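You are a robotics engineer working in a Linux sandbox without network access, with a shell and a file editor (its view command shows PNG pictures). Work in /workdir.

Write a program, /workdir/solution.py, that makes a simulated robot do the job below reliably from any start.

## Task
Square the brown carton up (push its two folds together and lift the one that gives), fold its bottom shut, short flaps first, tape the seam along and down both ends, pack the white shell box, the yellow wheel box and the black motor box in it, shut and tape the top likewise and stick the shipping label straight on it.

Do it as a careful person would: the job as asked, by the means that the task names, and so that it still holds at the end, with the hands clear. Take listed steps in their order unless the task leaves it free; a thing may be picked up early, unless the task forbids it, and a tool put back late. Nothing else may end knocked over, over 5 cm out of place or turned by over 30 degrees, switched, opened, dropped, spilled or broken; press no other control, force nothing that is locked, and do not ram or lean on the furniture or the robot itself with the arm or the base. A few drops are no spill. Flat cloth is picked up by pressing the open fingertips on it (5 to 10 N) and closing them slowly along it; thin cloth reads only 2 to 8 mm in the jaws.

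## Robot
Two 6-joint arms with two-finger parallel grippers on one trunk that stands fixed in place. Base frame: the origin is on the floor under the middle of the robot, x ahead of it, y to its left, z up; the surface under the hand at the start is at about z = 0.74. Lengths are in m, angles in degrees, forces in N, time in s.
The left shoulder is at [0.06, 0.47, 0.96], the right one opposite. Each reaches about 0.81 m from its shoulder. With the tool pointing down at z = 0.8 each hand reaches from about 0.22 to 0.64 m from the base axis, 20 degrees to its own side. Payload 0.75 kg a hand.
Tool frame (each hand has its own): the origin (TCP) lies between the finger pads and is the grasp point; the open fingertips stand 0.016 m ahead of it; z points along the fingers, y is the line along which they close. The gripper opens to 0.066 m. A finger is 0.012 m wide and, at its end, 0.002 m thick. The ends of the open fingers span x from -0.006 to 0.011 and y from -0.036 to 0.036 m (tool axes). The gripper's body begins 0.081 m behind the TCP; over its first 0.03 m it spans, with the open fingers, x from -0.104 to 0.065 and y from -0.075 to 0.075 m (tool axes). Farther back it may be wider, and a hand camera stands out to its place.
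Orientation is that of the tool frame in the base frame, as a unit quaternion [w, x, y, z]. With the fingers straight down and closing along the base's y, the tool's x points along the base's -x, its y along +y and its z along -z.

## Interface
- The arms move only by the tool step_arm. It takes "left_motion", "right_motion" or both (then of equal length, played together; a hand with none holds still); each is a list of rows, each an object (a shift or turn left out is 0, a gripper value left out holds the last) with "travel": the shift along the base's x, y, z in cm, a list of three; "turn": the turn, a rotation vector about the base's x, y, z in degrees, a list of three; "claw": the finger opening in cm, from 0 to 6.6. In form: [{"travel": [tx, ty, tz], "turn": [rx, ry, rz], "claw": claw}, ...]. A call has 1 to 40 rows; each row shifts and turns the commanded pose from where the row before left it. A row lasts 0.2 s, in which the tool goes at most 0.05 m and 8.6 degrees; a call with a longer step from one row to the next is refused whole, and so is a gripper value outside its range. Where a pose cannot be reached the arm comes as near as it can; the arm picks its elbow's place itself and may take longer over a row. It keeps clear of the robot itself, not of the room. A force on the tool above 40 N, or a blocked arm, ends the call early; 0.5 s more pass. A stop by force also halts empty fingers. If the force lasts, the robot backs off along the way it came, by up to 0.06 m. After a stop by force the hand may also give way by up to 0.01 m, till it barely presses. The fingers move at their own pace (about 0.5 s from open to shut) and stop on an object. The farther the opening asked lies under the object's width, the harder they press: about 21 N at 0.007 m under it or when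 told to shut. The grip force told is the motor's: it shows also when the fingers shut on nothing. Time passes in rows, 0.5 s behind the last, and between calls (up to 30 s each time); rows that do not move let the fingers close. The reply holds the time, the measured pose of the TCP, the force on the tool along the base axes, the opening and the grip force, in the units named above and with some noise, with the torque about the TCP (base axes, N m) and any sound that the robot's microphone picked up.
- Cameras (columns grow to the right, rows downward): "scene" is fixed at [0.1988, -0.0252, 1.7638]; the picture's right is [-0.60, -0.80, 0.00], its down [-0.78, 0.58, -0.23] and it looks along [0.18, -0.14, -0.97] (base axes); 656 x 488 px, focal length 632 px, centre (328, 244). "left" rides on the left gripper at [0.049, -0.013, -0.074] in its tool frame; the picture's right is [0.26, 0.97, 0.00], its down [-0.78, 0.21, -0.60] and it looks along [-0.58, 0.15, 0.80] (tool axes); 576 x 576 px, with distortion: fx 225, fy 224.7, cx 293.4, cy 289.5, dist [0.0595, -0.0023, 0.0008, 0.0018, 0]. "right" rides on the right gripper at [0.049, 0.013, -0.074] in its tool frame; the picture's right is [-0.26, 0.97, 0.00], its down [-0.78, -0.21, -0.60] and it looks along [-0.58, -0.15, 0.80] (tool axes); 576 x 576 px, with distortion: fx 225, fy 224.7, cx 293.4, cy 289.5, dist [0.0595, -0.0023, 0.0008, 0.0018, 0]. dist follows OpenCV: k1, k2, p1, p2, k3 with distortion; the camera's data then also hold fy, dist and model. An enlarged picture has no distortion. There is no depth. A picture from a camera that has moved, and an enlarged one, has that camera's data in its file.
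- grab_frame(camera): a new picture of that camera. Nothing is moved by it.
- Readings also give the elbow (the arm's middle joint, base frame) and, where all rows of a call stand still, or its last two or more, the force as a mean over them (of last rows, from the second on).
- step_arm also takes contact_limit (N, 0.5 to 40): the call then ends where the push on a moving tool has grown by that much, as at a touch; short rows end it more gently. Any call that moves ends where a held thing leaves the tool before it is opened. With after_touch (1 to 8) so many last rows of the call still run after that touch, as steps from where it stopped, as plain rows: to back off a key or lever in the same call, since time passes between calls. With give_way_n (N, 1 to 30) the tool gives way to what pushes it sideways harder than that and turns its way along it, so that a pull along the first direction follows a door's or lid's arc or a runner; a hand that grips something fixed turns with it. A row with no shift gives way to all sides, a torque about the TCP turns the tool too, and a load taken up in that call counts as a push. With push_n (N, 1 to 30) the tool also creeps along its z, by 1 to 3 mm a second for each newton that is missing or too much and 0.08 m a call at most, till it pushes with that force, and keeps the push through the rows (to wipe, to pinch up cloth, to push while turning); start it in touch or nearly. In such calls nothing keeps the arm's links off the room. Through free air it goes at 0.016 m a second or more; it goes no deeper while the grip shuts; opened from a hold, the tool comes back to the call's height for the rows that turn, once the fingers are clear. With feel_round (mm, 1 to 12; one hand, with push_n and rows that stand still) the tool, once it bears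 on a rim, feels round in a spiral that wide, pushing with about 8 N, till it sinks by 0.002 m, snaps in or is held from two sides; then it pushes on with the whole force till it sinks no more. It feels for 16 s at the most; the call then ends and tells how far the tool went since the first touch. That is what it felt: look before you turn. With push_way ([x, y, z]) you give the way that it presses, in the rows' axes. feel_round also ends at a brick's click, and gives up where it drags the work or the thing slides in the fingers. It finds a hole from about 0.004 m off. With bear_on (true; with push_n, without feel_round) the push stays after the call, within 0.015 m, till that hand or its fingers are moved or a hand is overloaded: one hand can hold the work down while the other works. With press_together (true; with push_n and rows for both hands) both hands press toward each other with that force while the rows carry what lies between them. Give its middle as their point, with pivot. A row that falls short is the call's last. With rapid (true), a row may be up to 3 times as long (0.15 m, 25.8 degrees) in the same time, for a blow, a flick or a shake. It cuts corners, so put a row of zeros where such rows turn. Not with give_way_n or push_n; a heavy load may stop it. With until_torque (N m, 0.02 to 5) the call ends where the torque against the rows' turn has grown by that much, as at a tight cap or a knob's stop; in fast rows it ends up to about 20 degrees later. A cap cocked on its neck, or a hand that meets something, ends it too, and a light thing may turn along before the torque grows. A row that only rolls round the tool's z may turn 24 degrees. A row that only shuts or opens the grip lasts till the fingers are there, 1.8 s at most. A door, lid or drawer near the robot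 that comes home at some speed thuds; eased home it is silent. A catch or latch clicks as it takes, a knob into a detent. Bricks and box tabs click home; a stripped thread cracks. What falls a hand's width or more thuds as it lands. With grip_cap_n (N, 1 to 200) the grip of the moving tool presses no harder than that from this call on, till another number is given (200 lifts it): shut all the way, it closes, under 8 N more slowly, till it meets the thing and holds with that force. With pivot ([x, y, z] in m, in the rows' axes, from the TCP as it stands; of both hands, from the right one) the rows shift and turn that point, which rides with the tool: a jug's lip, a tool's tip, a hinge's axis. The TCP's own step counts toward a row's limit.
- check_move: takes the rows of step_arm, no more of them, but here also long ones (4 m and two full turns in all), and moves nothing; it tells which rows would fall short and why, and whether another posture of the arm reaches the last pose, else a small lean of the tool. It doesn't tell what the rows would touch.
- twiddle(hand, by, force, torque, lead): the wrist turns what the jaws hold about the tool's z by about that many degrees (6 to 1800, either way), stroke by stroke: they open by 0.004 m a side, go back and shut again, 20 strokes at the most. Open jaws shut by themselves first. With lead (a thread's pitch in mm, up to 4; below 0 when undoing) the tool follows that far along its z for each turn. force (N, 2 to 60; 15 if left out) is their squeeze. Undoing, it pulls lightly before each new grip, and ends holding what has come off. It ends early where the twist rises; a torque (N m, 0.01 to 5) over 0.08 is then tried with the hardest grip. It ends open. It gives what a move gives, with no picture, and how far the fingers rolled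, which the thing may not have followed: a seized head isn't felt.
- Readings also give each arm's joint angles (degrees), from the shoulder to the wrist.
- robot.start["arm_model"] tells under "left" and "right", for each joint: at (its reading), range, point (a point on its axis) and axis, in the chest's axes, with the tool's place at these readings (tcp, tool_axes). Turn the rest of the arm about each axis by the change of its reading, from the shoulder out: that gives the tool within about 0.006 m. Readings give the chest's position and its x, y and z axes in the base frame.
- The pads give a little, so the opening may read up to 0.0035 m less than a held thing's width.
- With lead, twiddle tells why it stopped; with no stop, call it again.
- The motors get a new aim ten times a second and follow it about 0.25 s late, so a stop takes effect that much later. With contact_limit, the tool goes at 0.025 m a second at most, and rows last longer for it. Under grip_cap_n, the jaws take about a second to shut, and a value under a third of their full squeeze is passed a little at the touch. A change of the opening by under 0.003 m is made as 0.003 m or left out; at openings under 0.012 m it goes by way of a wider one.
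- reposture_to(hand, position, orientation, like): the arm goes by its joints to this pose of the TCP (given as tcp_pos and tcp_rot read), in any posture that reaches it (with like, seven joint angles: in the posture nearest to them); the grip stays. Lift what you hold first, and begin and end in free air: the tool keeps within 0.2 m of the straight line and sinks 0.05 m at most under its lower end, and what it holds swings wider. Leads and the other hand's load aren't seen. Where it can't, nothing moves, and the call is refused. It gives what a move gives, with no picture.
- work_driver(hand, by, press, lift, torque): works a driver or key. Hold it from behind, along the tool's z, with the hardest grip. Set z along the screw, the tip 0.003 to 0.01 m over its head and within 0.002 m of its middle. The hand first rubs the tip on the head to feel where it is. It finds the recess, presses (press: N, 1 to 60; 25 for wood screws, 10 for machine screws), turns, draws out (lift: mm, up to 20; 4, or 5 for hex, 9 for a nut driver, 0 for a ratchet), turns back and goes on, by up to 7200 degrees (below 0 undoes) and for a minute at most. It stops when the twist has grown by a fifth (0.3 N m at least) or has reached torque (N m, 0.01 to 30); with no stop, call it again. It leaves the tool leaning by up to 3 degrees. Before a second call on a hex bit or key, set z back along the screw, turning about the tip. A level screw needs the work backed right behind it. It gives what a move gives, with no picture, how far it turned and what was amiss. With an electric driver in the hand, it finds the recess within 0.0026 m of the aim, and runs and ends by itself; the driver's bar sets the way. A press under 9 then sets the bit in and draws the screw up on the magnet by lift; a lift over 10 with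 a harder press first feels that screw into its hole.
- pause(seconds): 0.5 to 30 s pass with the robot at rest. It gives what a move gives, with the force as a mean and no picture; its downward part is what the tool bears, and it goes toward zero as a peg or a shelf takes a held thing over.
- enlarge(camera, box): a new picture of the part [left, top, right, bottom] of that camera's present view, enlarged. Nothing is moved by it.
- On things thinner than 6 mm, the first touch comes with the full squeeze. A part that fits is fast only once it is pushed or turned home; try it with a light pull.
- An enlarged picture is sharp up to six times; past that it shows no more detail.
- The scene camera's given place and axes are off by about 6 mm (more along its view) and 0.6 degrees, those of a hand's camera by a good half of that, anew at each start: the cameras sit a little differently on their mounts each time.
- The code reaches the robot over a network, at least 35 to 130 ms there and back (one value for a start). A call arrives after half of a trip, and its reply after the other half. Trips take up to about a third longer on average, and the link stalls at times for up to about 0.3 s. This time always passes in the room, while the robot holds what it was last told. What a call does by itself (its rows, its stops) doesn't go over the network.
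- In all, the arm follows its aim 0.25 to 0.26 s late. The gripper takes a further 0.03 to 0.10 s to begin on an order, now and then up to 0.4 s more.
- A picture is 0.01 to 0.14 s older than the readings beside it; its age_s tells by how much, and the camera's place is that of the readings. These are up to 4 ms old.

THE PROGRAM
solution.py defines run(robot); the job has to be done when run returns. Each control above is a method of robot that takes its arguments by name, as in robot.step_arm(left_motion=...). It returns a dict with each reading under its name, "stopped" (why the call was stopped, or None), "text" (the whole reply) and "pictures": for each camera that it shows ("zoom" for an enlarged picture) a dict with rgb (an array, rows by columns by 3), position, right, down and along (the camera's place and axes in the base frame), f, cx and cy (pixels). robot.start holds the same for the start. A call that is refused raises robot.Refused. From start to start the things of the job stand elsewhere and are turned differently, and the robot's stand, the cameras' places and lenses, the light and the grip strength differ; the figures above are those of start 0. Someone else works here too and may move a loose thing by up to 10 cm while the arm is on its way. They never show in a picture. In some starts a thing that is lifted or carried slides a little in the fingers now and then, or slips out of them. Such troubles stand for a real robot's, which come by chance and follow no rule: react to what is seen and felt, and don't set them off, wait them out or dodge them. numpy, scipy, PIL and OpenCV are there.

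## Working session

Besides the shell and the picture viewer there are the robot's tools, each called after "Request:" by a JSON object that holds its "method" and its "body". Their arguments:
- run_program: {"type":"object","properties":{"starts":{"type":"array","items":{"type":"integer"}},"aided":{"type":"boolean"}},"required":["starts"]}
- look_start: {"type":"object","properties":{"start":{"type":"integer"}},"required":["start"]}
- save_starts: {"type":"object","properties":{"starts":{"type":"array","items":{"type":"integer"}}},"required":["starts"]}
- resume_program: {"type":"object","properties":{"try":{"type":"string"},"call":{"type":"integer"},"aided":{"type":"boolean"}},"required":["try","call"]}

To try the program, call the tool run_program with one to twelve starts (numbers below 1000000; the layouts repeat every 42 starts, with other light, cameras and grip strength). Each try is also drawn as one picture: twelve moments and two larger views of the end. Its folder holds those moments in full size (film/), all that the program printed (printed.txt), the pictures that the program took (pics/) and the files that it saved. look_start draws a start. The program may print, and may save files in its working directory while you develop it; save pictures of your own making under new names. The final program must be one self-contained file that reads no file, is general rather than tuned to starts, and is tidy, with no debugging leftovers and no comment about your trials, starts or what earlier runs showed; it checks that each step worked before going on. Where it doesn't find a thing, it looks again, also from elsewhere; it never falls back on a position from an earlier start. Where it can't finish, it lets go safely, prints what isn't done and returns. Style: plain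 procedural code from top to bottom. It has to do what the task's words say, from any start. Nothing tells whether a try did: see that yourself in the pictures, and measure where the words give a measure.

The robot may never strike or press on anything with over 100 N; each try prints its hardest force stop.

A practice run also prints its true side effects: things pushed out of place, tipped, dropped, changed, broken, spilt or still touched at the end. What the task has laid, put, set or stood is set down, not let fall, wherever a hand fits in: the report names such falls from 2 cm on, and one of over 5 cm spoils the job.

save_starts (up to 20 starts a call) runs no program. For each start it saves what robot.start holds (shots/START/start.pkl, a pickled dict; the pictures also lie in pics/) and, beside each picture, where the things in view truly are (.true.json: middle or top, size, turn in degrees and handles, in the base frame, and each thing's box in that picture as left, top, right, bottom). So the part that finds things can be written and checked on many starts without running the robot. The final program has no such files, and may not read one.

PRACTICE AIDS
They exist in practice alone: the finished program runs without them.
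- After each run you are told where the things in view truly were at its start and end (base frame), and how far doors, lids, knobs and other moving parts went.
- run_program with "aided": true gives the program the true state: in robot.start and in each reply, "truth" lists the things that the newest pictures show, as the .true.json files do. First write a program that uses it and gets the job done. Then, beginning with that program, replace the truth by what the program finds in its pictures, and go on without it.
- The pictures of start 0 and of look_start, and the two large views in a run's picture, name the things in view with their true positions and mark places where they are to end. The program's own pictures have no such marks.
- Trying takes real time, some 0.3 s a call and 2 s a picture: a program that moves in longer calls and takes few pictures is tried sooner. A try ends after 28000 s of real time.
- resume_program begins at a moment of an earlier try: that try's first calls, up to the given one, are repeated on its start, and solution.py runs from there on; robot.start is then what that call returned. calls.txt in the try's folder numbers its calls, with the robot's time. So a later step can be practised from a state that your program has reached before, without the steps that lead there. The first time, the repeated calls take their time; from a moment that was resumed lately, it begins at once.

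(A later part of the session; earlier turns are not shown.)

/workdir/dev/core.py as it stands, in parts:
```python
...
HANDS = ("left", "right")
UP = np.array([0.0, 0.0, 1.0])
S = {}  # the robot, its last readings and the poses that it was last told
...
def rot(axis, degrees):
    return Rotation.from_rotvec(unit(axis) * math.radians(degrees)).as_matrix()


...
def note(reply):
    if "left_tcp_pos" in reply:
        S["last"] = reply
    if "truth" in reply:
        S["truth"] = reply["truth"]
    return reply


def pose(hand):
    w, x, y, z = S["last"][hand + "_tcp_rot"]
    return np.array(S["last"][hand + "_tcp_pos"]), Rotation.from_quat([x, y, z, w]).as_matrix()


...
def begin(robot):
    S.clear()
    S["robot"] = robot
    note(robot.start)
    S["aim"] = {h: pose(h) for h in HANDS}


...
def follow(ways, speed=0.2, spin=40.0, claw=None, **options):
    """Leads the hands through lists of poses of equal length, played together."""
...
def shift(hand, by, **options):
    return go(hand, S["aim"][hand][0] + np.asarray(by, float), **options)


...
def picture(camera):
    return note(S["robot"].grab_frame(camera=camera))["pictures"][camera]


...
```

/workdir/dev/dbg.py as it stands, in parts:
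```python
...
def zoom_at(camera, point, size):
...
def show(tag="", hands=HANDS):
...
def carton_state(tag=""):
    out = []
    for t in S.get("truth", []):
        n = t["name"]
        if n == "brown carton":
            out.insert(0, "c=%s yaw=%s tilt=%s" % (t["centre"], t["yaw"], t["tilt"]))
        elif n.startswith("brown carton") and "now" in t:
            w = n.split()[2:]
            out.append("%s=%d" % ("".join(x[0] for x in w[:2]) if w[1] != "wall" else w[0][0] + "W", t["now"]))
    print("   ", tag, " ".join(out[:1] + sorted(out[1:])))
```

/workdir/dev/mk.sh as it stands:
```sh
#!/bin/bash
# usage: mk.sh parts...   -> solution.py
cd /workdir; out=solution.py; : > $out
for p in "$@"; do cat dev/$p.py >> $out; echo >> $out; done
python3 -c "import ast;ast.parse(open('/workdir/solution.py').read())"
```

Request:
{"method": "run_program", "body": {"starts": [31], "aided": true}}

```text
start 31: the program ran to its end; ended at 15 s after 21 calls; force stops 1, the hardest at 42 N; side effects: parcel is still touched; parcel right is still touched; parcel left is still touched; parcel back bottom is still touched; picture: runs/013_start31/film.png
truly, at the start (base frame, m): brown carton middle [0.342, -0.055, 0.742], turned -103.0 degrees; white shell box middle [0.509, 0.133, 0.774], turned -6.0 degrees; brown carton inside top [0.299, -0.045, 0.818], turned -103.0 degrees; yellow wheel box middle [0.314, 0.252, 0.755], turned -10.0 degrees; black motor box middle [0.267, 0.345, 0.758], turned -62.0 degrees; shipping label middle [0.466, 0.273, 0.815], turned -83.0 degrees; brown carton left wall middle [0.35, -0.02, 0.748], turned to 2.0 degrees (shut 90.0, open 0.0); brown carton left top flap middle [0.433, -0.039, 0.748], turned to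 0.0 degrees (shut 90.0, open 0.0); brown carton front top flap middle [0.429, -0.074, 0.742], turned to 0.0 degrees (shut 90.0, open 0.0); brown carton left bottom flap middle [0.267, -0.002, 0.748], turned to 0.0 degrees (shut 90.0, open 0.0); brown carton front bottom flap middle [0.256, -0.035, 0.742], turned to 0.0 degrees (shut 90.0, open 0.0); brown carton back wall middle [0.31, -0.201, 0.751], turned to 178.0 degrees (shut 90.0, open 0.0); brown carton back top flap middle [0.396, -0.22, 0.751], turned to 0.0 degrees (shut 90.0, open 0.0); brown carton back bottom flap middle [0.223, -0.182, 0.751], turned to 0.0 degrees (shut 90.0, open 0.0); label feeder middle [0.504, 0.278, 0.777], turned -83.0 degrees; red tape gun middle [0.389, -0.399, 0.769], turned 7.0 degrees
truly, at the end (base frame, m): brown carton middle [0.348, -0.054, 0.75], turned -104.0 degrees; white shell box middle [0.509, 0.133, 0.774], turned -6.0 degrees; brown carton inside top [0.305, -0.037, 0.826], turned -104.0 degrees; yellow wheel box middle [0.314, 0.252, 0.755], turned -10.0 degrees; black motor box middle [0.267, 0.345, 0.758], turned -62.0 degrees; shipping label middle [0.466, 0.273, 0.815], turned -83.0 degrees; brown carton left wall middle [0.357, -0.019, 0.757], turned to 4.0 degrees (shut 90.0, open 0.0); brown carton back wall middle [0.312, -0.197, 0.775], turned to 176.0 degrees (shut 90.0, open 0.0); brown carton back bottom flap middle [0.226, -0.176, 0.769], turned to 7.6 degrees (shut 90.0, open 0.0); brown carton left top flap middle [0.439, -0.04, 0.758], turned to 0.0 degrees (shut 90.0, open 0.0); brown carton left bottom flap middle [0.275, 0.002, 0.756], turned to -0.1 degrees (shut 90.0, open 0.0); brown carton back top flap middle [0.398, -0.219, 0.776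], turned to 0.0 degrees (shut 90.0, open 0.0); brown carton front top flap middle [0.434, -0.075, 0.751], turned to 0.0 degrees (shut 90.0, open 0.0); brown carton front bottom flap middle [0.262, -0.032, 0.749], turned to 0.6 degrees (shut 90.0, open 0.0); red tape gun middle [0.389, -0.399, 0.769], turned 7.0 degrees; label feeder middle [0.504, 0.278, 0.777], turned -83.0 degrees
truly, parts that move: brown carton left wall turns from 90 (shut) to 0 (open) degrees: 2 at the start, 2 to 4 on the way, 4 at the end; brown carton left top flap turns from 90 (shut) to 0 (open) degrees: 0 at the start, 0 to 0 on the way, 0 at the end; brown carton front top flap turns from 90 (shut) to 0 (open) degrees: 0 at the start, 0 to 0 on the way, 0 at the end; brown carton left bottom flap turns from 90 (shut) to 0 (open) degrees: 0 at the start, -0.1 to 0 on the way, -0.1 at the end; brown carton front bottom flap turns from 90 (shut) to 0 (open) degrees: 0 at the start, 0 to 0.6 on the way, 0.6 at the end; brown carton back wall turns from 90 (shut) to 0 (open) degrees: 178 at the start, 176 to 178 on the way, 176 at the end; brown carton back top flap turns from 90 (shut) to 0 (open) degrees: 0 at the start, 0 to 0 on the way, 0 at the end; brown carton back bottom flap turns from 90 (shut) to 0 (open) degrees: 0 at the start, 0 to 7.6 on the way, 7.6 at the end
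.749] e=[ 0 10 -1] r=[ 0.3 -0.1  0.7] F=[-5.4 12.7  5.4] o=0.0000 | r p=[ 0.288 -0.283  0.769] e=[ -3 -10  10] r=[ 0.2 -0.4 -1.4] F=[-10.1 -24.1  25. ] o=0.0659 
     c=[0.344, -0.053, 0.742] yaw=-103.0 tilt=0 bW=178 bb=0 bt=0 ft=0 lW=2 lb=0 lt=0 rW=2 rb=0 rt=0
push           t=10.1 | l p=[0.37  0.063 0.749] e=[0 0 0] r=[0. 0. 0.] F=[ 2.8 -1.3 -0.7] o=0.0000 | r p=[ 0.289 -0.283  0.769] e=[0 0 0] r=[0. 0. 0.] F=[-2.4 -2.4  6.3] o=0.0659 stopped in row 1 (right hand): the force on the tool passed its limit at 42 N (the readings are from after the stop); the commanded pose is now the measured one
     c=[0.346, -0.053, 0.742] yaw=-103.0 tilt=0 bW=178 bb=0 bt=0 ft=0 lW=2 lb=0 lt=0 rW=2 rb=0 rt=0
push           t=11.0 | l p=[0.369 0.062 0.751] e=[1 4 2] r=[ 0.4 -0.2  0. ] F=[-5.3 10.4  2.7] o=0.0000 | r p=[ 0.289 -0.282  0.769] e=[-1 -4  0] r=[-0.2 -0.  -0.1] F=[-5.6 -6.4  1.8] o=0.0659 
     c=[0.347, -0.053, 0.742] yaw=-103.0 tilt=0 bW=178 bb=0 bt=0 ft=0 lW=2 lb=0 lt=0 rW=2 rb=0 rt=0
push           t=11.7 | l p=[0.371 0.061 0.751] e=[4 8 2] r=[ 0.5 -0.4 -0. ] F=[-5.4 15.1  4.9] o=0.0000 | r p=[ 0.29  -0.282  0.768] e=[-1 -9  0] r=[-0.4  0.2 -0.9] F=[ -9.2 -17.7  15.5] o=0.0659 
     c=[0.348, -0.054, 0.742] yaw=-103.0 tilt=0 bW=178 bb=0 bt=0 ft=0 lW=2 lb=0 lt=0 rW=2 rb=0 rt=0
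lift           t=12.5 | l p=[0.372 0.061 0.751] e=[4 8 2] r=[ 0.5 -0.5  0. ] F=[-4.2 13.5  4.8] o=0.0000 | r p=[ 0.285 -0.28   0.769] e=[ -7  -9 -12] r=[-1.4  1.6 -0.5] F=[ -2.8 -10.6  -3.8] o=0.0659 
     c=[0.347, -0.054, 0.742] yaw=-104.0 tilt=0 bW=178 bb=0 bt=0 ft=0 lW=2 lb=0 lt=0 rW=2 rb=0 rt=0
lift           t=13.3 | l p=[0.373 0.061 0.751] e=[5 8 2] r=[ 0.5 -0.5  0.1] F=[-3.1 13.7  4.4] o=0.0000 | r p=[ 0.286 -0.278  0.78 ] e=[ -7 -10 -13] r=[-1.6  2.  -0.4] F=[ -1.6 -11.3  -4. ] o=0.0659 
     c=[0.348, -0.054, 0.745] yaw=-104.0 tilt=2 bW=178 bb=0 bt=0 ft=0 lW=2 lb=0 lt=0 rW=2 rb=0 rt=0
lift           t=14.0 | l p=[0.373 0.061 0.751] e=[5 8 2] r=[ 0.5 -0.5  0.1] F=[-3.8 13.8  4.4] o=0.0000 | r p=[ 0.286 -0.276  0.791] e=[ -7 -12 -14] r=[-1.7  2.1 -0.3] F=[ -2.6 -10.6  -6.1] o=0.0659 
     c=[0.348, -0.053, 0.748] yaw=-104.0 tilt=4 bW=178 bb=1 bt=0 ft=0 lW=2 lb=0 lt=0 rW=2 rb=-1 rt=0
lift           t=14.8 | l p=[0.373 0.061 0.751] e=[5 8 2] r=[ 0.4 -0.5  0. ] F=[-3.5 14.2  9.1] o=0.0000 | r p=[ 0.285 -0.274  0.8  ] e=[ -8 -13 -17] r=[-2.1  2.6 -0.2] F=[ -2.2 -11.7  -9.3] o=0.0659 
     c=[0.348, -0.054, 0.75] yaw=-104.0 tilt=4 bW=176 bb=7 bt=0 ft=0 lW=3 lb=0 lt=0 rW=3 rb=-6 rt=0
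```

```bash
cd /workdir; cat > dev/x.py <<'E'
def run(robot):
    begin(robot)
    a=rot(UP,-104)[:,0]; b=np.cross(UP,a)
    picture("scene")
    follow({h:[(S["aim"][h][0]+b*0.05+(UP*0.005 if h=="left" else 0),S["aim"][h][1])] for h in HANDS},speed=0.05); show("away"); carton_state()
    for k in range(12):
        shift("right",UP*0.008-a*(0.004+0.0012*k)); show("lift",("right",)); carton_state()
    picture("left"); picture("right"); picture("scene")
E
dev/mk.sh core kin dbg x
```

```text
(no output)
```

Request:
{"method": "resume_program", "body": {"try": "runs/013_start31", "call": 17, "aided": true}}

```text
start 31: the program ran to its end; ended at 26 s after 17 calls; force stops 3, the hardest at 42 N; side effects: parcel is still touched; parcel right is still touched; sold shell is still touched; picture: runs/014_start31/film.png
truly, at the start (base frame, m): brown carton middle [0.342, -0.055, 0.742], turned -103.0 degrees; white shell box middle [0.509, 0.133, 0.774], turned -6.0 degrees; brown carton inside top [0.299, -0.045, 0.818], turned -103.0 degrees; yellow wheel box middle [0.314, 0.252, 0.755], turned -10.0 degrees; black motor box middle [0.267, 0.345, 0.758], turned -62.0 degrees; shipping label middle [0.466, 0.273, 0.815], turned -83.0 degrees; brown carton left wall middle [0.35, -0.02, 0.748], turned to 2.0 degrees (shut 90.0, open 0.0); brown carton left top flap middle [0.433, -0.039, 0.748], turned to 0.0 degrees (shut 90.0, open 0.0); brown carton front top flap middle [0.429, -0.074, 0.742], turned to 0.0 degrees (shut 90.0, open 0.0); brown carton left bottom flap middle [0.267, -0.002, 0.748], turned to 0.0 degrees (shut 90.0, open 0.0); brown carton front bottom flap middle [0.256, -0.035, 0.742], turned to 0.0 degrees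 (shut 90.0, open 0.0); brown carton back wall middle [0.31, -0.201, 0.751], turned to 178.0 degrees (shut 90.0, open 0.0); brown carton back top flap middle [0.396, -0.22, 0.751], turned to 0.0 degrees (shut 90.0, open 0.0); brown carton back bottom flap middle [0.223, -0.182, 0.751], turned to 0.0 degrees (shut 90.0, open 0.0); label feeder middle [0.504, 0.278, 0.777], turned -83.0 degrees; red tape gun middle [0.389, -0.399, 0.769], turned 7.0 degrees
truly, at the end (base frame, m): brown carton middle [0.429, -0.026, 0.77], turned -103.0 degrees; white shell box middle [0.574, 0.141, 0.774], turned -19.0 degrees; brown carton inside top [0.39, 0.003, 0.844], turned -103.0 degrees; yellow wheel box middle [0.314, 0.252, 0.755], turned -10.0 degrees; black motor box middle [0.267, 0.345, 0.758], turned -62.0 degrees; shipping label middle [0.466, 0.273, 0.815], turned -83.0 degrees; brown carton left wall middle [0.437, 0.009, 0.768], turned to 2.2 degrees (shut 90.0, open 0.0); brown carton back wall middle [0.396, -0.165, 0.818], turned to 177.8 degrees (shut 90.0, open 0.0); brown carton back bottom flap middle [0.31, -0.145, 0.818], turned to 1.1 degrees (shut 90.0, open 0.0); brown carton left top flap middle [0.519, -0.011, 0.768], turned to 0.0 degrees (shut 90.0, open 0.0); brown carton left bottom flap middle [0.354, 0.028, 0.768], turned to 0.0 degrees (shut 90.0, open 0.0); brown carton back top flap middle [0.483, -0.185, 0.818], turned to 0.0 degrees (shut 90.0, open 0.0); brown carton front top flap middle [0.515, -0.046, 0.77], turned to 0.0 degrees (shut 90.0, open 0.0); brown carton front bottom flap middle [0.342, -0.006, 0.77], turned to 0.2 degrees (shut 90.0, open 0.0); red tape gun middle [0.389, -0.4, 0.769], turned 6.0 degrees; label feeder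 middle [0.504, 0.278, 0.777], turned -83.0 degrees
truly, parts that move: brown carton left wall turns from 90 (shut) to 0 (open) degrees: 2 at the start, 2 to 2.2 on the way, 2.2 at the end; brown carton left top flap turns from 90 (shut) to 0 (open) degrees: 0 at the start, 0 to 0 on the way, 0 at the end; brown carton front top flap turns from 90 (shut) to 0 (open) degrees: 0 at the start, 0 to 0 on the way, 0 at the end; brown carton left bottom flap turns from 90 (shut) to 0 (open) degrees: 0 at the start, 0 to 0 on the way, 0 at the end; brown carton front bottom flap turns from 90 (shut) to 0 (open) degrees: 0 at the start, 0 to 0.2 on the way, 0.2 at the end; brown carton back wall turns from 90 (shut) to 0 (open) degrees: 178 at the start, 177.8 to 178 on the way, 177.8 at the end; brown carton back top flap turns from 90 (shut) to 0 (open) degrees: 0 at the start, 0 to 0 on the way, 0 at the end; brown carton back bottom flap turns from 90 (shut) to 0 (open) degrees: 0 at the start, 0 to 1.5 on the way, 1.1 at the end
-0.1  0.3 -0.3] F=[ -4.6 -15.   -3.8] o=0.0661 
     c=[0.398, -0.06, 0.753] yaw=-104.0 tilt=6 bW=177 bb=1 bt=0 fb=0 ft=0 lW=2 lb=0 lt=0
lift           t=18.3 | r p=[ 0.34  -0.278  0.811] e=[ 1 -5 -4] r=[-0.4  0.4 -0.3] F=[ -5.5 -18.2  -3.3] o=0.0661 
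     c=[0.4, -0.058, 0.754] yaw=-104.0 tilt=7 bW=177 bb=1 bt=0 fb=0 ft=0 lW=2 lb=0 lt=0
lift           t=19.0 | r p=[ 0.341 -0.275  0.818] e=[ 1 -9 -5] r=[-0.7  0.7 -0.5] F=[ -5.7 -22.1  -1.6] o=0.0661 
     c=[0.402, -0.056, 0.756] yaw=-104.0 tilt=8 bW=177 bb=1 bt=0 fb=0 ft=0 lW=2 lb=0 lt=0
lift           t=19.8 | r p=[ 0.343 -0.27   0.824] e=[  1 -13  -7] r=[-1.3  0.9 -0.6] F=[ -6.7 -27.3  -1.6] o=0.0661 
     c=[0.404, -0.054, 0.758] yaw=-104.0 tilt=9 bW=177 bb=1 bt=0 fb=0 ft=0 lW=2 lb=0 lt=0
lift           t=20.6 | r p=[ 0.346 -0.265  0.829] e=[  1 -17 -10] r=[-1.8  1.2 -0.9] F=[ -8.5 -31.6   0.6] o=0.0661 
     c=[0.407, -0.05, 0.76] yaw=-104.0 tilt=10 bW=177 bb=1 bt=0 fb=0 ft=0 lW=2 lb=0 lt=0
lift           t=21.8 | r p=[ 0.353 -0.261  0.837] e=[0 0 0] r=[0. 0. 0.] F=[ 2.2 -0.6  0.3] o=0.0659 stopped in row 1 (right hand): the force on the tool passed its limit at 40 N (the readings are from after the stop); the commanded pose is now the measured one
     c=[0.412, -0.046, 0.763] yaw=-103.0 tilt=11 bW=177 bb=1 bt=0 fb=0 ft=0 lW=2 lb=0 lt=0
lift           t=22.5 | r p=[ 0.354 -0.256  0.841] e=[-2 -8 -4] r=[-0.8  0.4 -0.5] F=[ -6.3 -10.6   0.5] o=0.0659 
     c=[0.413, -0.043, 0.764] yaw=-104.0 tilt=12 bW=177 bb=1 bt=0 fb=0 ft=0 lW=2 lb=0 lt=0
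lift           t=23.3 | r p=[ 0.357 -0.25   0.85 ] e=[ -2 -14  -3] r=[-1.2  0.6 -0.9] F=[ -8.3 -20.2   3. ] o=0.0661 
     c=[0.417, -0.038, 0.767] yaw=-104.0 tilt=13 bW=177 bb=1 bt=0 fb=0 ft=0 lW=2 lb=0 lt=0
lift           t=24.1 | r p=[ 0.362 -0.244  0.856] e=[  0 -22  -5] r=[-2.1  0.8 -1.2] F=[-10.5 -28.9   5.6] o=0.0661 
     c=[0.421, -0.034, 0.769] yaw=-103.0 tilt=14 bW=177 bb=1 bt=0 fb=0 ft=0 lW=2 lb=0 lt=0
lift           t=24.8 | r p=[ 0.37  -0.235  0.862] e=[  3 -30  -7] r=[-3.   0.8 -1.4] F=[-11.6 -36.2   8.5] o=0.0661 
     c=[0.427, -0.028, 0.771] yaw=-103.0 tilt=15 bW=177 bb=1 bt=0 fb=0 ft=0 lW=2 lb=0 lt=0
lift           t=25.7 | r p=[ 0.371 -0.235  0.86 ] e=[0 0 0] r=[0. 0. 0.] F=[ 3.6  1.2 -0.6] o=0.0659 stopped in row 1 (right hand): the force on the tool passed its limit at 40 N (the readings are from after the stop); the commanded pose is now the measured one
     c=[0.429, -0.026, 0.77] yaw=-103.0 tilt=15 bW=177 bb=1 bt=0 fb=0 ft=0 lW=2 lb=0 lt=0
```

```bash
cd /workdir; sed -n 22,28p runs/014_start31/calls.txt; sed -i 's/out.append("%s=%d" %/out.append("%s=%.1f" %/' dev/dbg.py; cat > dev/x.py <<'E'
def run(robot):
    begin(robot)
    picture("scene"); show(); carton_state()
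    for k in range(6):
        note(robot.pause(seconds=8)); show("wait"); carton_state()
    zoom_at("left",pose("left")[0],0.06); zoom_at("right",pose("right")[0]+[0,-0.02,-0.02],0.08)
E
dev/mk.sh core kin dbg x
```

```text
22 18.3 s step_arm
23 19.0 s step_arm
24 19.8 s step_arm
25 20.6 s step_arm
26 21.8 s step_arm
27 22.5 s step_arm
28 23.3 s step_arm
```

Request:
{"method": "resume_program", "body": {"try": "runs/014_start31", "call": 26, "aided": true}}

```text
start 31: the program ran to its end; ended at 73 s after 9 calls; force stops 1, the hardest at 40 N; side effects: parcel is still touched; parcel right is still touched; parcel left is still touched; picture: runs/015_start31/film.png
truly, at the start (base frame, m): brown carton middle [0.342, -0.055, 0.742], turned -103.0 degrees; white shell box middle [0.509, 0.133, 0.774], turned -6.0 degrees; brown carton inside top [0.299, -0.045, 0.818], turned -103.0 degrees; yellow wheel box middle [0.314, 0.252, 0.755], turned -10.0 degrees; black motor box middle [0.267, 0.345, 0.758], turned -62.0 degrees; shipping label middle [0.466, 0.273, 0.815], turned -83.0 degrees; brown carton left wall middle [0.35, -0.02, 0.748], turned to 2.0 degrees (shut 90.0, open 0.0); brown carton left top flap middle [0.433, -0.039, 0.748], turned to 0.0 degrees (shut 90.0, open 0.0); brown carton front top flap middle [0.429, -0.074, 0.742], turned to 0.0 degrees (shut 90.0, open 0.0); brown carton left bottom flap middle [0.267, -0.002, 0.748], turned to 0.0 degrees (shut 90.0, open 0.0); brown carton front bottom flap middle [0.256, -0.035, 0.742], turned to 0.0 degrees (shut 90.0, open 0.0); brown carton back wall middle [0.31, -0.201, 0.751], turned to 178.0 degrees (shut 90.0, open 0.0); brown carton back top flap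 middle [0.396, -0.22, 0.751], turned to 0.0 degrees (shut 90.0, open 0.0); brown carton back bottom flap middle [0.223, -0.182, 0.751], turned to 0.0 degrees (shut 90.0, open 0.0); label feeder middle [0.504, 0.278, 0.777], turned -83.0 degrees; red tape gun middle [0.389, -0.399, 0.769], turned 7.0 degrees
truly, at the end (base frame, m): brown carton middle [0.412, -0.046, 0.762], turned -104.0 degrees; white shell box middle [0.565, 0.133, 0.774], turned -11.0 degrees; brown carton inside top [0.372, -0.021, 0.838], turned -104.0 degrees; yellow wheel box middle [0.314, 0.252, 0.755], turned -10.0 degrees; black motor box middle [0.267, 0.345, 0.758], turned -62.0 degrees; shipping label middle [0.466, 0.273, 0.815], turned -83.0 degrees; brown carton left wall middle [0.42, -0.011, 0.762], turned to 2.2 degrees (shut 90.0, open 0.0); brown carton back wall middle [0.377, -0.187, 0.8], turned to 177.8 degrees (shut 90.0, open 0.0); brown carton back bottom flap middle [0.291, -0.166, 0.799], turned to 1.0 degrees (shut 90.0, open 0.0); brown carton left top flap middle [0.503, -0.031, 0.762], turned to 0.0 degrees (shut 90.0, open 0.0); brown carton left bottom flap middle [0.337, 0.009, 0.762], turned to 0.0 degrees (shut 90.0, open 0.0); brown carton back top flap middle [0.464, -0.208, 0.8], turned to 0.0 degrees (shut 90.0, open 0.0); brown carton front top flap middle [0.498, -0.067, 0.762], turned to -0.0 degrees (shut 90.0, open 0.0); brown carton front bottom flap middle [0.325, -0.025, 0.762], turned to 0.2 degrees (shut 90.0, open 0.0); red tape gun middle [0.389, -0.4, 0.769], turned 6.0 degrees; label feeder middle [0.504, 0.278, 0.777], turned -83.0 degrees
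truly, parts that move: brown carton left wall turns from 90 (shut) to 0 (open) degrees: 2 at the start, 2 to 2.2 on the way, 2.2 at the end; brown carton left top flap turns from 90 (shut) to 0 (open) degrees: 0 at the start, 0 to 0 on the way, 0 at the end; brown carton front top flap turns from 90 (shut) to 0 (open) degrees: 0 at the start, 0 to 0 on the way, -0 at the end; brown carton left bottom flap turns from 90 (shut) to 0 (open) degrees: 0 at the start, 0 to 0 on the way, 0 at the end; brown carton front bottom flap turns from 90 (shut) to 0 (open) degrees: 0 at the start, 0 to 0.2 on the way, 0.2 at the end; brown carton back wall turns from 90 (shut) to 0 (open) degrees: 178 at the start, 177.8 to 178 on the way, 177.8 at the end; brown carton back top flap turns from 90 (shut) to 0 (open) degrees: 0 at the start, 0 to 0 on the way, 0 at the end; brown carton back bottom flap turns from 90 (shut) to 0 (open) degrees: 0 at the start, 0 to 1.5 on the way, 1 at the end
               t=21.8 | l p=[0.436 0.068 0.751] e=[0 0 0] r=[0. 0. 0.] F=[-1.4  1.7  3.1] o=0.0000 | r p=[ 0.353 -0.261  0.837] e=[0 0 0] r=[0. 0. 0.] F=[ 2.1 -0.5  0.7] o=0.0659 stopped in row 1 (right hand): the force on the tool passed its limit at 40 N (the readings are from after the stop); the commanded pose is now the measured one
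     c=[0.412, -0.046, 0.763] yaw=-103.0 tilt=11 bW=177.8 bb=1.1 bt=0.0 fb=0.2 ft=0.0 lW=2.2 lb=0.0 lt=0.0
wait           t=30.4 | l p=[0.436 0.068 0.751] e=[0 0 0] r=[ 0.1 -0.   0. ] F=[1.5 0.8 1.3] o=0.0000 | r p=[ 0.352 -0.261  0.836] e=[-1  0 -1] r=[-0.1 -0.1 -0. ] F=[ 1.1 -1.1 -0.1] o=0.0659 
     c=[0.412, -0.046, 0.762] yaw=-104.0 tilt=11 bW=177.8 bb=1.1 bt=0.0 fb=0.2 ft=0.0 lW=2.2 lb=0.0 lt=0.0
wait           t=38.9 | l p=[0.436 0.068 0.751] e=[0 0 0] r=[ 0.1 -0.   0. ] F=[0.5 0.1 0.9] o=0.0000 | r p=[ 0.351 -0.261  0.836] e=[-1  0 -1] r=[-0.1 -0.1 -0. ] F=[ 0.8 -0.6 -0.6] o=0.0659 
     c=[0.412, -0.046, 0.762] yaw=-104.0 tilt=11 bW=177.8 bb=1.0 bt=0.0 fb=0.2 ft=0.0 lW=2.2 lb=0.0 lt=0.0
wait           t=47.5 | l p=[0.436 0.068 0.751] e=[0 0 0] r=[ 0.2 -0.1  0. ] F=[0.1 0.6 0.9] o=0.0000 | r p=[ 0.351 -0.261  0.836] e=[-1  0 -1] r=[-0.1 -0.1 -0. ] F=[-0.2 -1.6  0.3] o=0.0659 
     c=[0.412, -0.046, 0.762] yaw=-104.0 tilt=11 bW=177.8 bb=1.0 bt=0.0 fb=0.2 ft=0.0 lW=2.2 lb=0.0 lt=0.0
wait           t=56.1 | l p=[0.436 0.068 0.751] e=[0 0 0] r=[ 0.2 -0.1  0. ] F=[0.4 1.2 0.5] o=0.0000 | r p=[ 0.352 -0.261  0.836] e=[-1  0 -1] r=[-0.1 -0.1 -0. ] F=[-0.5 -1.3 -0.1] o=0.0659 
     c=[0.412, -0.046, 0.762] yaw=-104.0 tilt=11 bW=177.8 bb=1.0 bt=0.0 fb=0.2 ft=-0.0 lW=2.2 lb=0.0 lt=0.0
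wait           t=64.6 | l p=[0.436 0.068 0.751] e=[0 0 0] r=[ 0.2 -0.1  0. ] F=[1.1 0.8 0.7] o=0.0000 | r p=[ 0.352 -0.261  0.836] e=[-1  0 -1] r=[-0.1 -0.1 -0. ] F=[-0.3  0.3 -0.3] o=0.0659 
     c=[0.412, -0.046, 0.762] yaw=-104.0 tilt=11 bW=177.8 bb=1.0 bt=0.0 fb=0.2 ft=-0.0 lW=2.2 lb=0.0 lt=0.0
wait           t=73.2 | l p=[0.436 0.068 0.751] e=[0 0 0] r=[ 0.2 -0.2  0.1] F=[0.5 1.3 0.3] o=0.0000 | r p=[ 0.352 -0.261  0.836] e=[-1  0 -1] r=[-0.1 -0.1 -0. ] F=[-1.  -0.8 -1. ] o=0.0659 
     c=[0.412, -0.046, 0.762] yaw=-104.0 tilt=11 bW=177.8 bb=1.0 bt=0.0 fb=0.2 ft=-0.0 lW=2.2 lb=0.0 lt=0.0
```

```bash
cd /workdir && ls && ls runs && cat dev/core.py
```

```text
dev
pics
runs
shots
solution.py
start0
004_start0
005_start0
006_start0
007_start0
008_start0
009_start0
010_start0
011_start20
012_start20
013_start31
014_start31
015_start31
import math
import numpy as np
import cv2
from scipy.spatial.transform import Rotation

HANDS = ("left", "right")
UP = np.array([0.0, 0.0, 1.0])
S = {}  # the robot, its last readings and the poses that it was last told


def unit(v):
    v = np.asarray(v, float)
    return v / np.linalg.norm(v)


def rot(axis, degrees):
    return Rotation.from_rotvec(unit(axis) * math.radians(degrees)).as_matrix()


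def rotvec(R):
    return np.degrees(Rotation.from_matrix(R).as_rotvec())


def from_rotvec(v):
    return Rotation.from_rotvec(np.radians(v)).as_matrix()


def tool_axes(z, y):
    """Tool orientation with the fingers along z, closing along y as nearly as may be."""
    z = unit(z)
    y = unit(np.asarray(y, float) - z * np.dot(y, z))
    return np.column_stack([np.cross(y, z), y, z])


DOWN = tool_axes([0, 0, -1], [0, 1, 0])


def note(reply):
    if "left_tcp_pos" in reply:
        S["last"] = reply
    if "truth" in reply:
        S["truth"] = reply["truth"]
    return reply


def pose(hand):
    w, x, y, z = S["last"][hand + "_tcp_rot"]
    return np.array(S["last"][hand + "_tcp_pos"]), Rotation.from_quat([x, y, z, w]).as_matrix()


def force(hand):
    return np.array(S["last"][hand + "_ft_force"])


def opening(hand):
    return S["last"][hand + "_opening"]


def joints(hand):
    return np.array(S["last"][hand + "_joint angles"])


def begin(robot):
    S.clear()
    S["robot"] = robot
    note(robot.start)
    S["aim"] = {h: pose(h) for h in HANDS}


def rows_for(start, way, counts):
    rows = []
    p, R = start
    for (q, Q), n in zip(way, counts):
        travel = [float(v) for v in (q - p) * 100 / n]
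        turn = [float(v) for v in rotvec(Q @ R.T) / n]
        rows += [{"travel": travel, "turn": turn} for _ in range(n)]
        p, R = q, Q
    return rows


def follow(ways, speed=0.2, spin=40.0, claw=None, **options):
    """Leads the hands through lists of poses of equal length, played together."""
    hands = list(ways)
    ways = {h: [(np.asarray(p, float), R) for p, R in ways[h]] for h in hands}
    counts = []
    for k in range(len(ways[hands[0]])):
        n = 1
        for h in hands:
            p, R = ways[h][k - 1] if k else S["aim"][h]
            q, Q = ways[h][k]
            n = max(n, math.ceil(np.linalg.norm(q - p) / (0.2 * speed) - 1e-6),
                    math.ceil(np.linalg.norm(rotvec(Q @ R.T)) / (0.2 * spin) - 1e-6))
        counts.append(n)
    rows = {h: rows_for(S["aim"][h], ways[h], counts) for h in hands}
    for h, width in (claw or {}).items():
        rows[h][0]["claw"] = width * 100
    for first in range(0, sum(counts), 40):
        reply = note(S["robot"].step_arm(**{h + "_motion": rows[h][first:first + 40] for h in hands}, **options))
        if reply["stopped"]:
            for h in hands:
                S["aim"][h] = pose(h)
            return reply["stopped"]
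    for h in hands:
        S["aim"][h] = ways[h][-1]
    return None


def go(hand, p=None, R=None, claw=None, **options):
    p = S["aim"][hand][0] if p is None else p
    R = S["aim"][hand][1] if R is None else R
    return follow({hand: [(p, R)]}, claw=None if claw is None else {hand: claw}, **options)


def shift(hand, by, **options):
    return go(hand, S["aim"][hand][0] + np.asarray(by, float), **options)


def grip(hand, width, **options):
    note(S["robot"].step_arm(**{hand + "_motion": [{"claw": width * 100}, {}, {}]}, **options))
    return opening(hand)


def picture(camera):
    return note(S["robot"].grab_frame(camera=camera))["pictures"][camera]


def project(pic, points):
    d = np.asarray(points, float) - pic["position"]
    depth = np.maximum(d @ pic["along"], 1e-3)
    x, y = d @ pic["right"] / depth, d @ pic["down"] / depth
    if "dist" in pic:
        k1, k2, p1, p2, k3 = pic["dist"]
        r2 = np.minimum(x * x + y * y, 8.0)
        s = 1 + r2 * (k1 + r2 * (k2 + r2 * k3))
        x, y = (x * s + 2 * p1 * x * y + p2 * (r2 + 2 * x * x), y * s + p1 * (r2 + 2 * y * y) + 2 * p2 * x * y)
    return np.stack([pic["cx"] + pic["f"] * x, pic["cy"] + pic.get("fy", pic["f"]) * y], -1)


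def rays(pic, pixels):
    pixels = np.asarray(pixels, float)
    u = (pixels[..., 0] - pic["cx"]) / pic["f"]
    v = (pixels[..., 1] - pic["cy"]) / pic.get("fy", pic["f"])
    x, y = u, v
    if "dist" in pic:
        k1, k2, p1, p2, k3 = pic["dist"]
        for _ in range(12):
            r2 = x * x + y * y
            s = 1 + r2 * (k1 + r2 * (k2 + r2 * k3))
            x, y = ((u - 2 * p1 * x * y - p2 * (r2 + 2 * x * x)) / s, (v - p1 * (r2 + 2 * y * y) - 2 * p2 * x * y) / s)
    return x[..., None] * pic["right"] + y[..., None] * pic["down"] + pic["along"]


def on_level(pic, pixels, z):
    d = rays(pic, pixels)
    return pic["position"] + d * ((z - pic["position"][2]) / d[..., 2])[..., None]
```

```bash
cd /workdir && cat dev/kin.py dev/dbg.py dev/x.py dev/mk.sh; cat runs/014_start31/calls.txt | cut -c1-150
```

```text
SHOULDER = {"left": np.array([0.06, 0.47, 0.96]), "right": np.array([0.06, -0.47, 0.96])}
UPPER_ARM, UPPER_BEND, FOREARM, HAND_LENGTH = 0.3059, 11.15, 0.3, 0.1997
RANGES = np.array([[-175, 175], [-104, 70], [2, 178], [-175, 175], [-105, 126], [-175, 175]], float)


def solve_arm(hand, p, R, flip=False):
    """The six joint angles for a tool pose, or None where the wrist is out of reach."""
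    side = 1 if hand == "right" else -1
    d = np.asarray(p) - HAND_LENGTH * R[:, 2] - SHOULDER[hand]
    span = np.linalg.norm(d)
    if not 0.05 < span < UPPER_ARM + FOREARM - 1e-4:
        return None
    pan = math.degrees(math.atan2(d[1], d[0]))
    rise = math.degrees(math.asin(d[2] / span))
    upper = rise + math.degrees(math.acos((UPPER_ARM ** 2 + span ** 2 - FOREARM ** 2) / (2 * UPPER_ARM * span)))
    fore = rise - math.degrees(math.acos((FOREARM ** 2 + span ** 2 - UPPER_ARM ** 2) / (2 * FOREARM * span)))
    lean = 90 - UPPER_BEND - upper
    M = (rot(UP, pan) @ rot([0, 1, 0], -fore)).T @ R
    bend = math.degrees(math.acos(np.clip(M[0, 2], -1, 1)))
    roll = math.degrees(math.atan2(M[1, 2], -M[2, 2]))
    if flip:
        bend, roll = -bend, roll - math.copysign(180, roll)
    N = (rot([1, 0, 0], roll) @ rot([0, 1, 0], bend)).T @ M
    twist = math.degrees(math.atan2(N[2, 1], N[1, 1]))
    return np.array([side * pan, lean, 90 - fore - lean, side * roll, bend, side * twist])

np.set_printoptions(precision=3, suppress=True, linewidth=200)
CAM_IN_TOOL = {"left": (np.array([0.049, -0.013, -0.074]), np.array([[0.26, 0.97, 0], [-0.78, 0.21, -0.6], [-0.58, 0.15, 0.8]])),
               "right": (np.array([0.049, 0.013, -0.074]), np.array([[-0.26, 0.97, 0], [-0.78, -0.21, -0.6], [-0.58, -0.15, 0.8]]))}


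def dbg_cam(camera):
    if camera == "scene":
        if "scene_cam" not in S:
            pics = S["robot"].start.get("pictures", {})
            S["scene_cam"] = pics["scene"] if "scene" in pics else picture("scene")
        return S["scene_cam"], (656, 488)
    p, R = pose(camera)
    c, A = CAM_IN_TOOL[camera]
    return dict(position=p + R @ c, right=R @ A[0], down=R @ A[1], along=R @ A[2], f=225., cx=293., cy=289., dist=[.0595, -.0023, 0, 0, 0]), (576, 576)


def zoom_at(camera, point, size):
    pic, (w, h) = dbg_cam(camera)
    c = project(pic, point)
    half = size / 2 * pic["f"] / np.dot(np.asarray(point) - pic["position"], pic["along"])
    hx, hy = min(half * w / h, w / 2), min(half, h / 2)
    c = np.clip(c, [hx, hy], [w - hx, h - hy])
    box = [int(c[0] - hx), int(c[1] - hy), int(c[0] + hx), int(c[1] + hy)]
    return note(S["robot"].enlarge(camera=camera, box=box))["pictures"]["zoom"]


def T(name):
    for t in S.get("truth", []):
        if t["name"] == name:
            S.setdefault("seen", {})[name] = t
            return t
    return S.get("seen", {}).get(name)


def show(tag="", hands=HANDS):
    out = "%-14s t=%.1f" % (tag, S["last"]["t"])
    for h in hands:
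        p, R = pose(h)
        a, A = S["aim"][h]
        out += " | %s p=%s e=%s r=%s F=%s o=%.4f" % (h[0], p, np.round((p - a) * 1000).astype(int), np.round(rotvec(R @ A.T), 1), np.round(force(h), 1), opening(h))
    print(out, S["last"]["stopped"] or "")


def carton_state(tag=""):
    out = []
    for t in S.get("truth", []):
        n = t["name"]
        if n == "brown carton":
            out.insert(0, "c=%s yaw=%s tilt=%s" % (t["centre"], t["yaw"], t["tilt"]))
        elif n.startswith("brown carton") and "now" in t:
            w = n.split()[2:]
            out.append("%s=%.1f" % ("".join(x[0] for x in w[:2]) if w[1] != "wall" else w[0][0] + "W", t["now"]))
    print("   ", tag, " ".join(out[:1] + sorted(out[1:])))
def run(robot):
    begin(robot)
    picture("scene"); show(); carton_state()
    for k in range(6):
        note(robot.pause(seconds=8)); show("wait"); carton_state()
    zoom_at("left",pose("left")[0],0.06); zoom_at("right",pose("right")[0]+[0,-0.02,-0.02],0.08)
#!/bin/bash
# usage: mk.sh parts...   -> solution.py
cd /workdir; out=solution.py; : > $out
for p in "$@"; do cat dev/$p.py >> $out; echo >> $out; done
python3 -c "import ast;ast.parse(open('/workdir/solution.py').read())"
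1 2.2 s step_arm
2 4.4 s step_arm
3 4.4 s grab_frame
4 4.5 s grab_frame
5 4.6 s grab_frame
6 5.4 s step_arm
7 6.1 s step_arm
8 6.9 s step_arm
9 7.7 s step_arm
10 8.4 s step_arm
11 9.2 s step_arm
12 10.1 s step_arm
13 11.0 s step_arm
14 11.7 s step_arm
15 12.5 s step_arm
16 13.3 s step_arm
17 14.0 s step_arm
18 14.1 s grab_frame
19 15.9 s step_arm
20 16.6 s step_arm
21 17.4 s step_arm
22 18.3 s step_arm
23 19.0 s step_arm
24 19.8 s step_arm
25 20.6 s step_arm
26 21.8 s step_arm
27 22.5 s step_arm
28 23.3 s step_arm
29 24.1 s step_arm
30 24.8 s step_arm
31 25.7 s step_arm
32 25.7 s grab_frame
33 25.8 s grab_frame
34 25.9 s grab_frame
```

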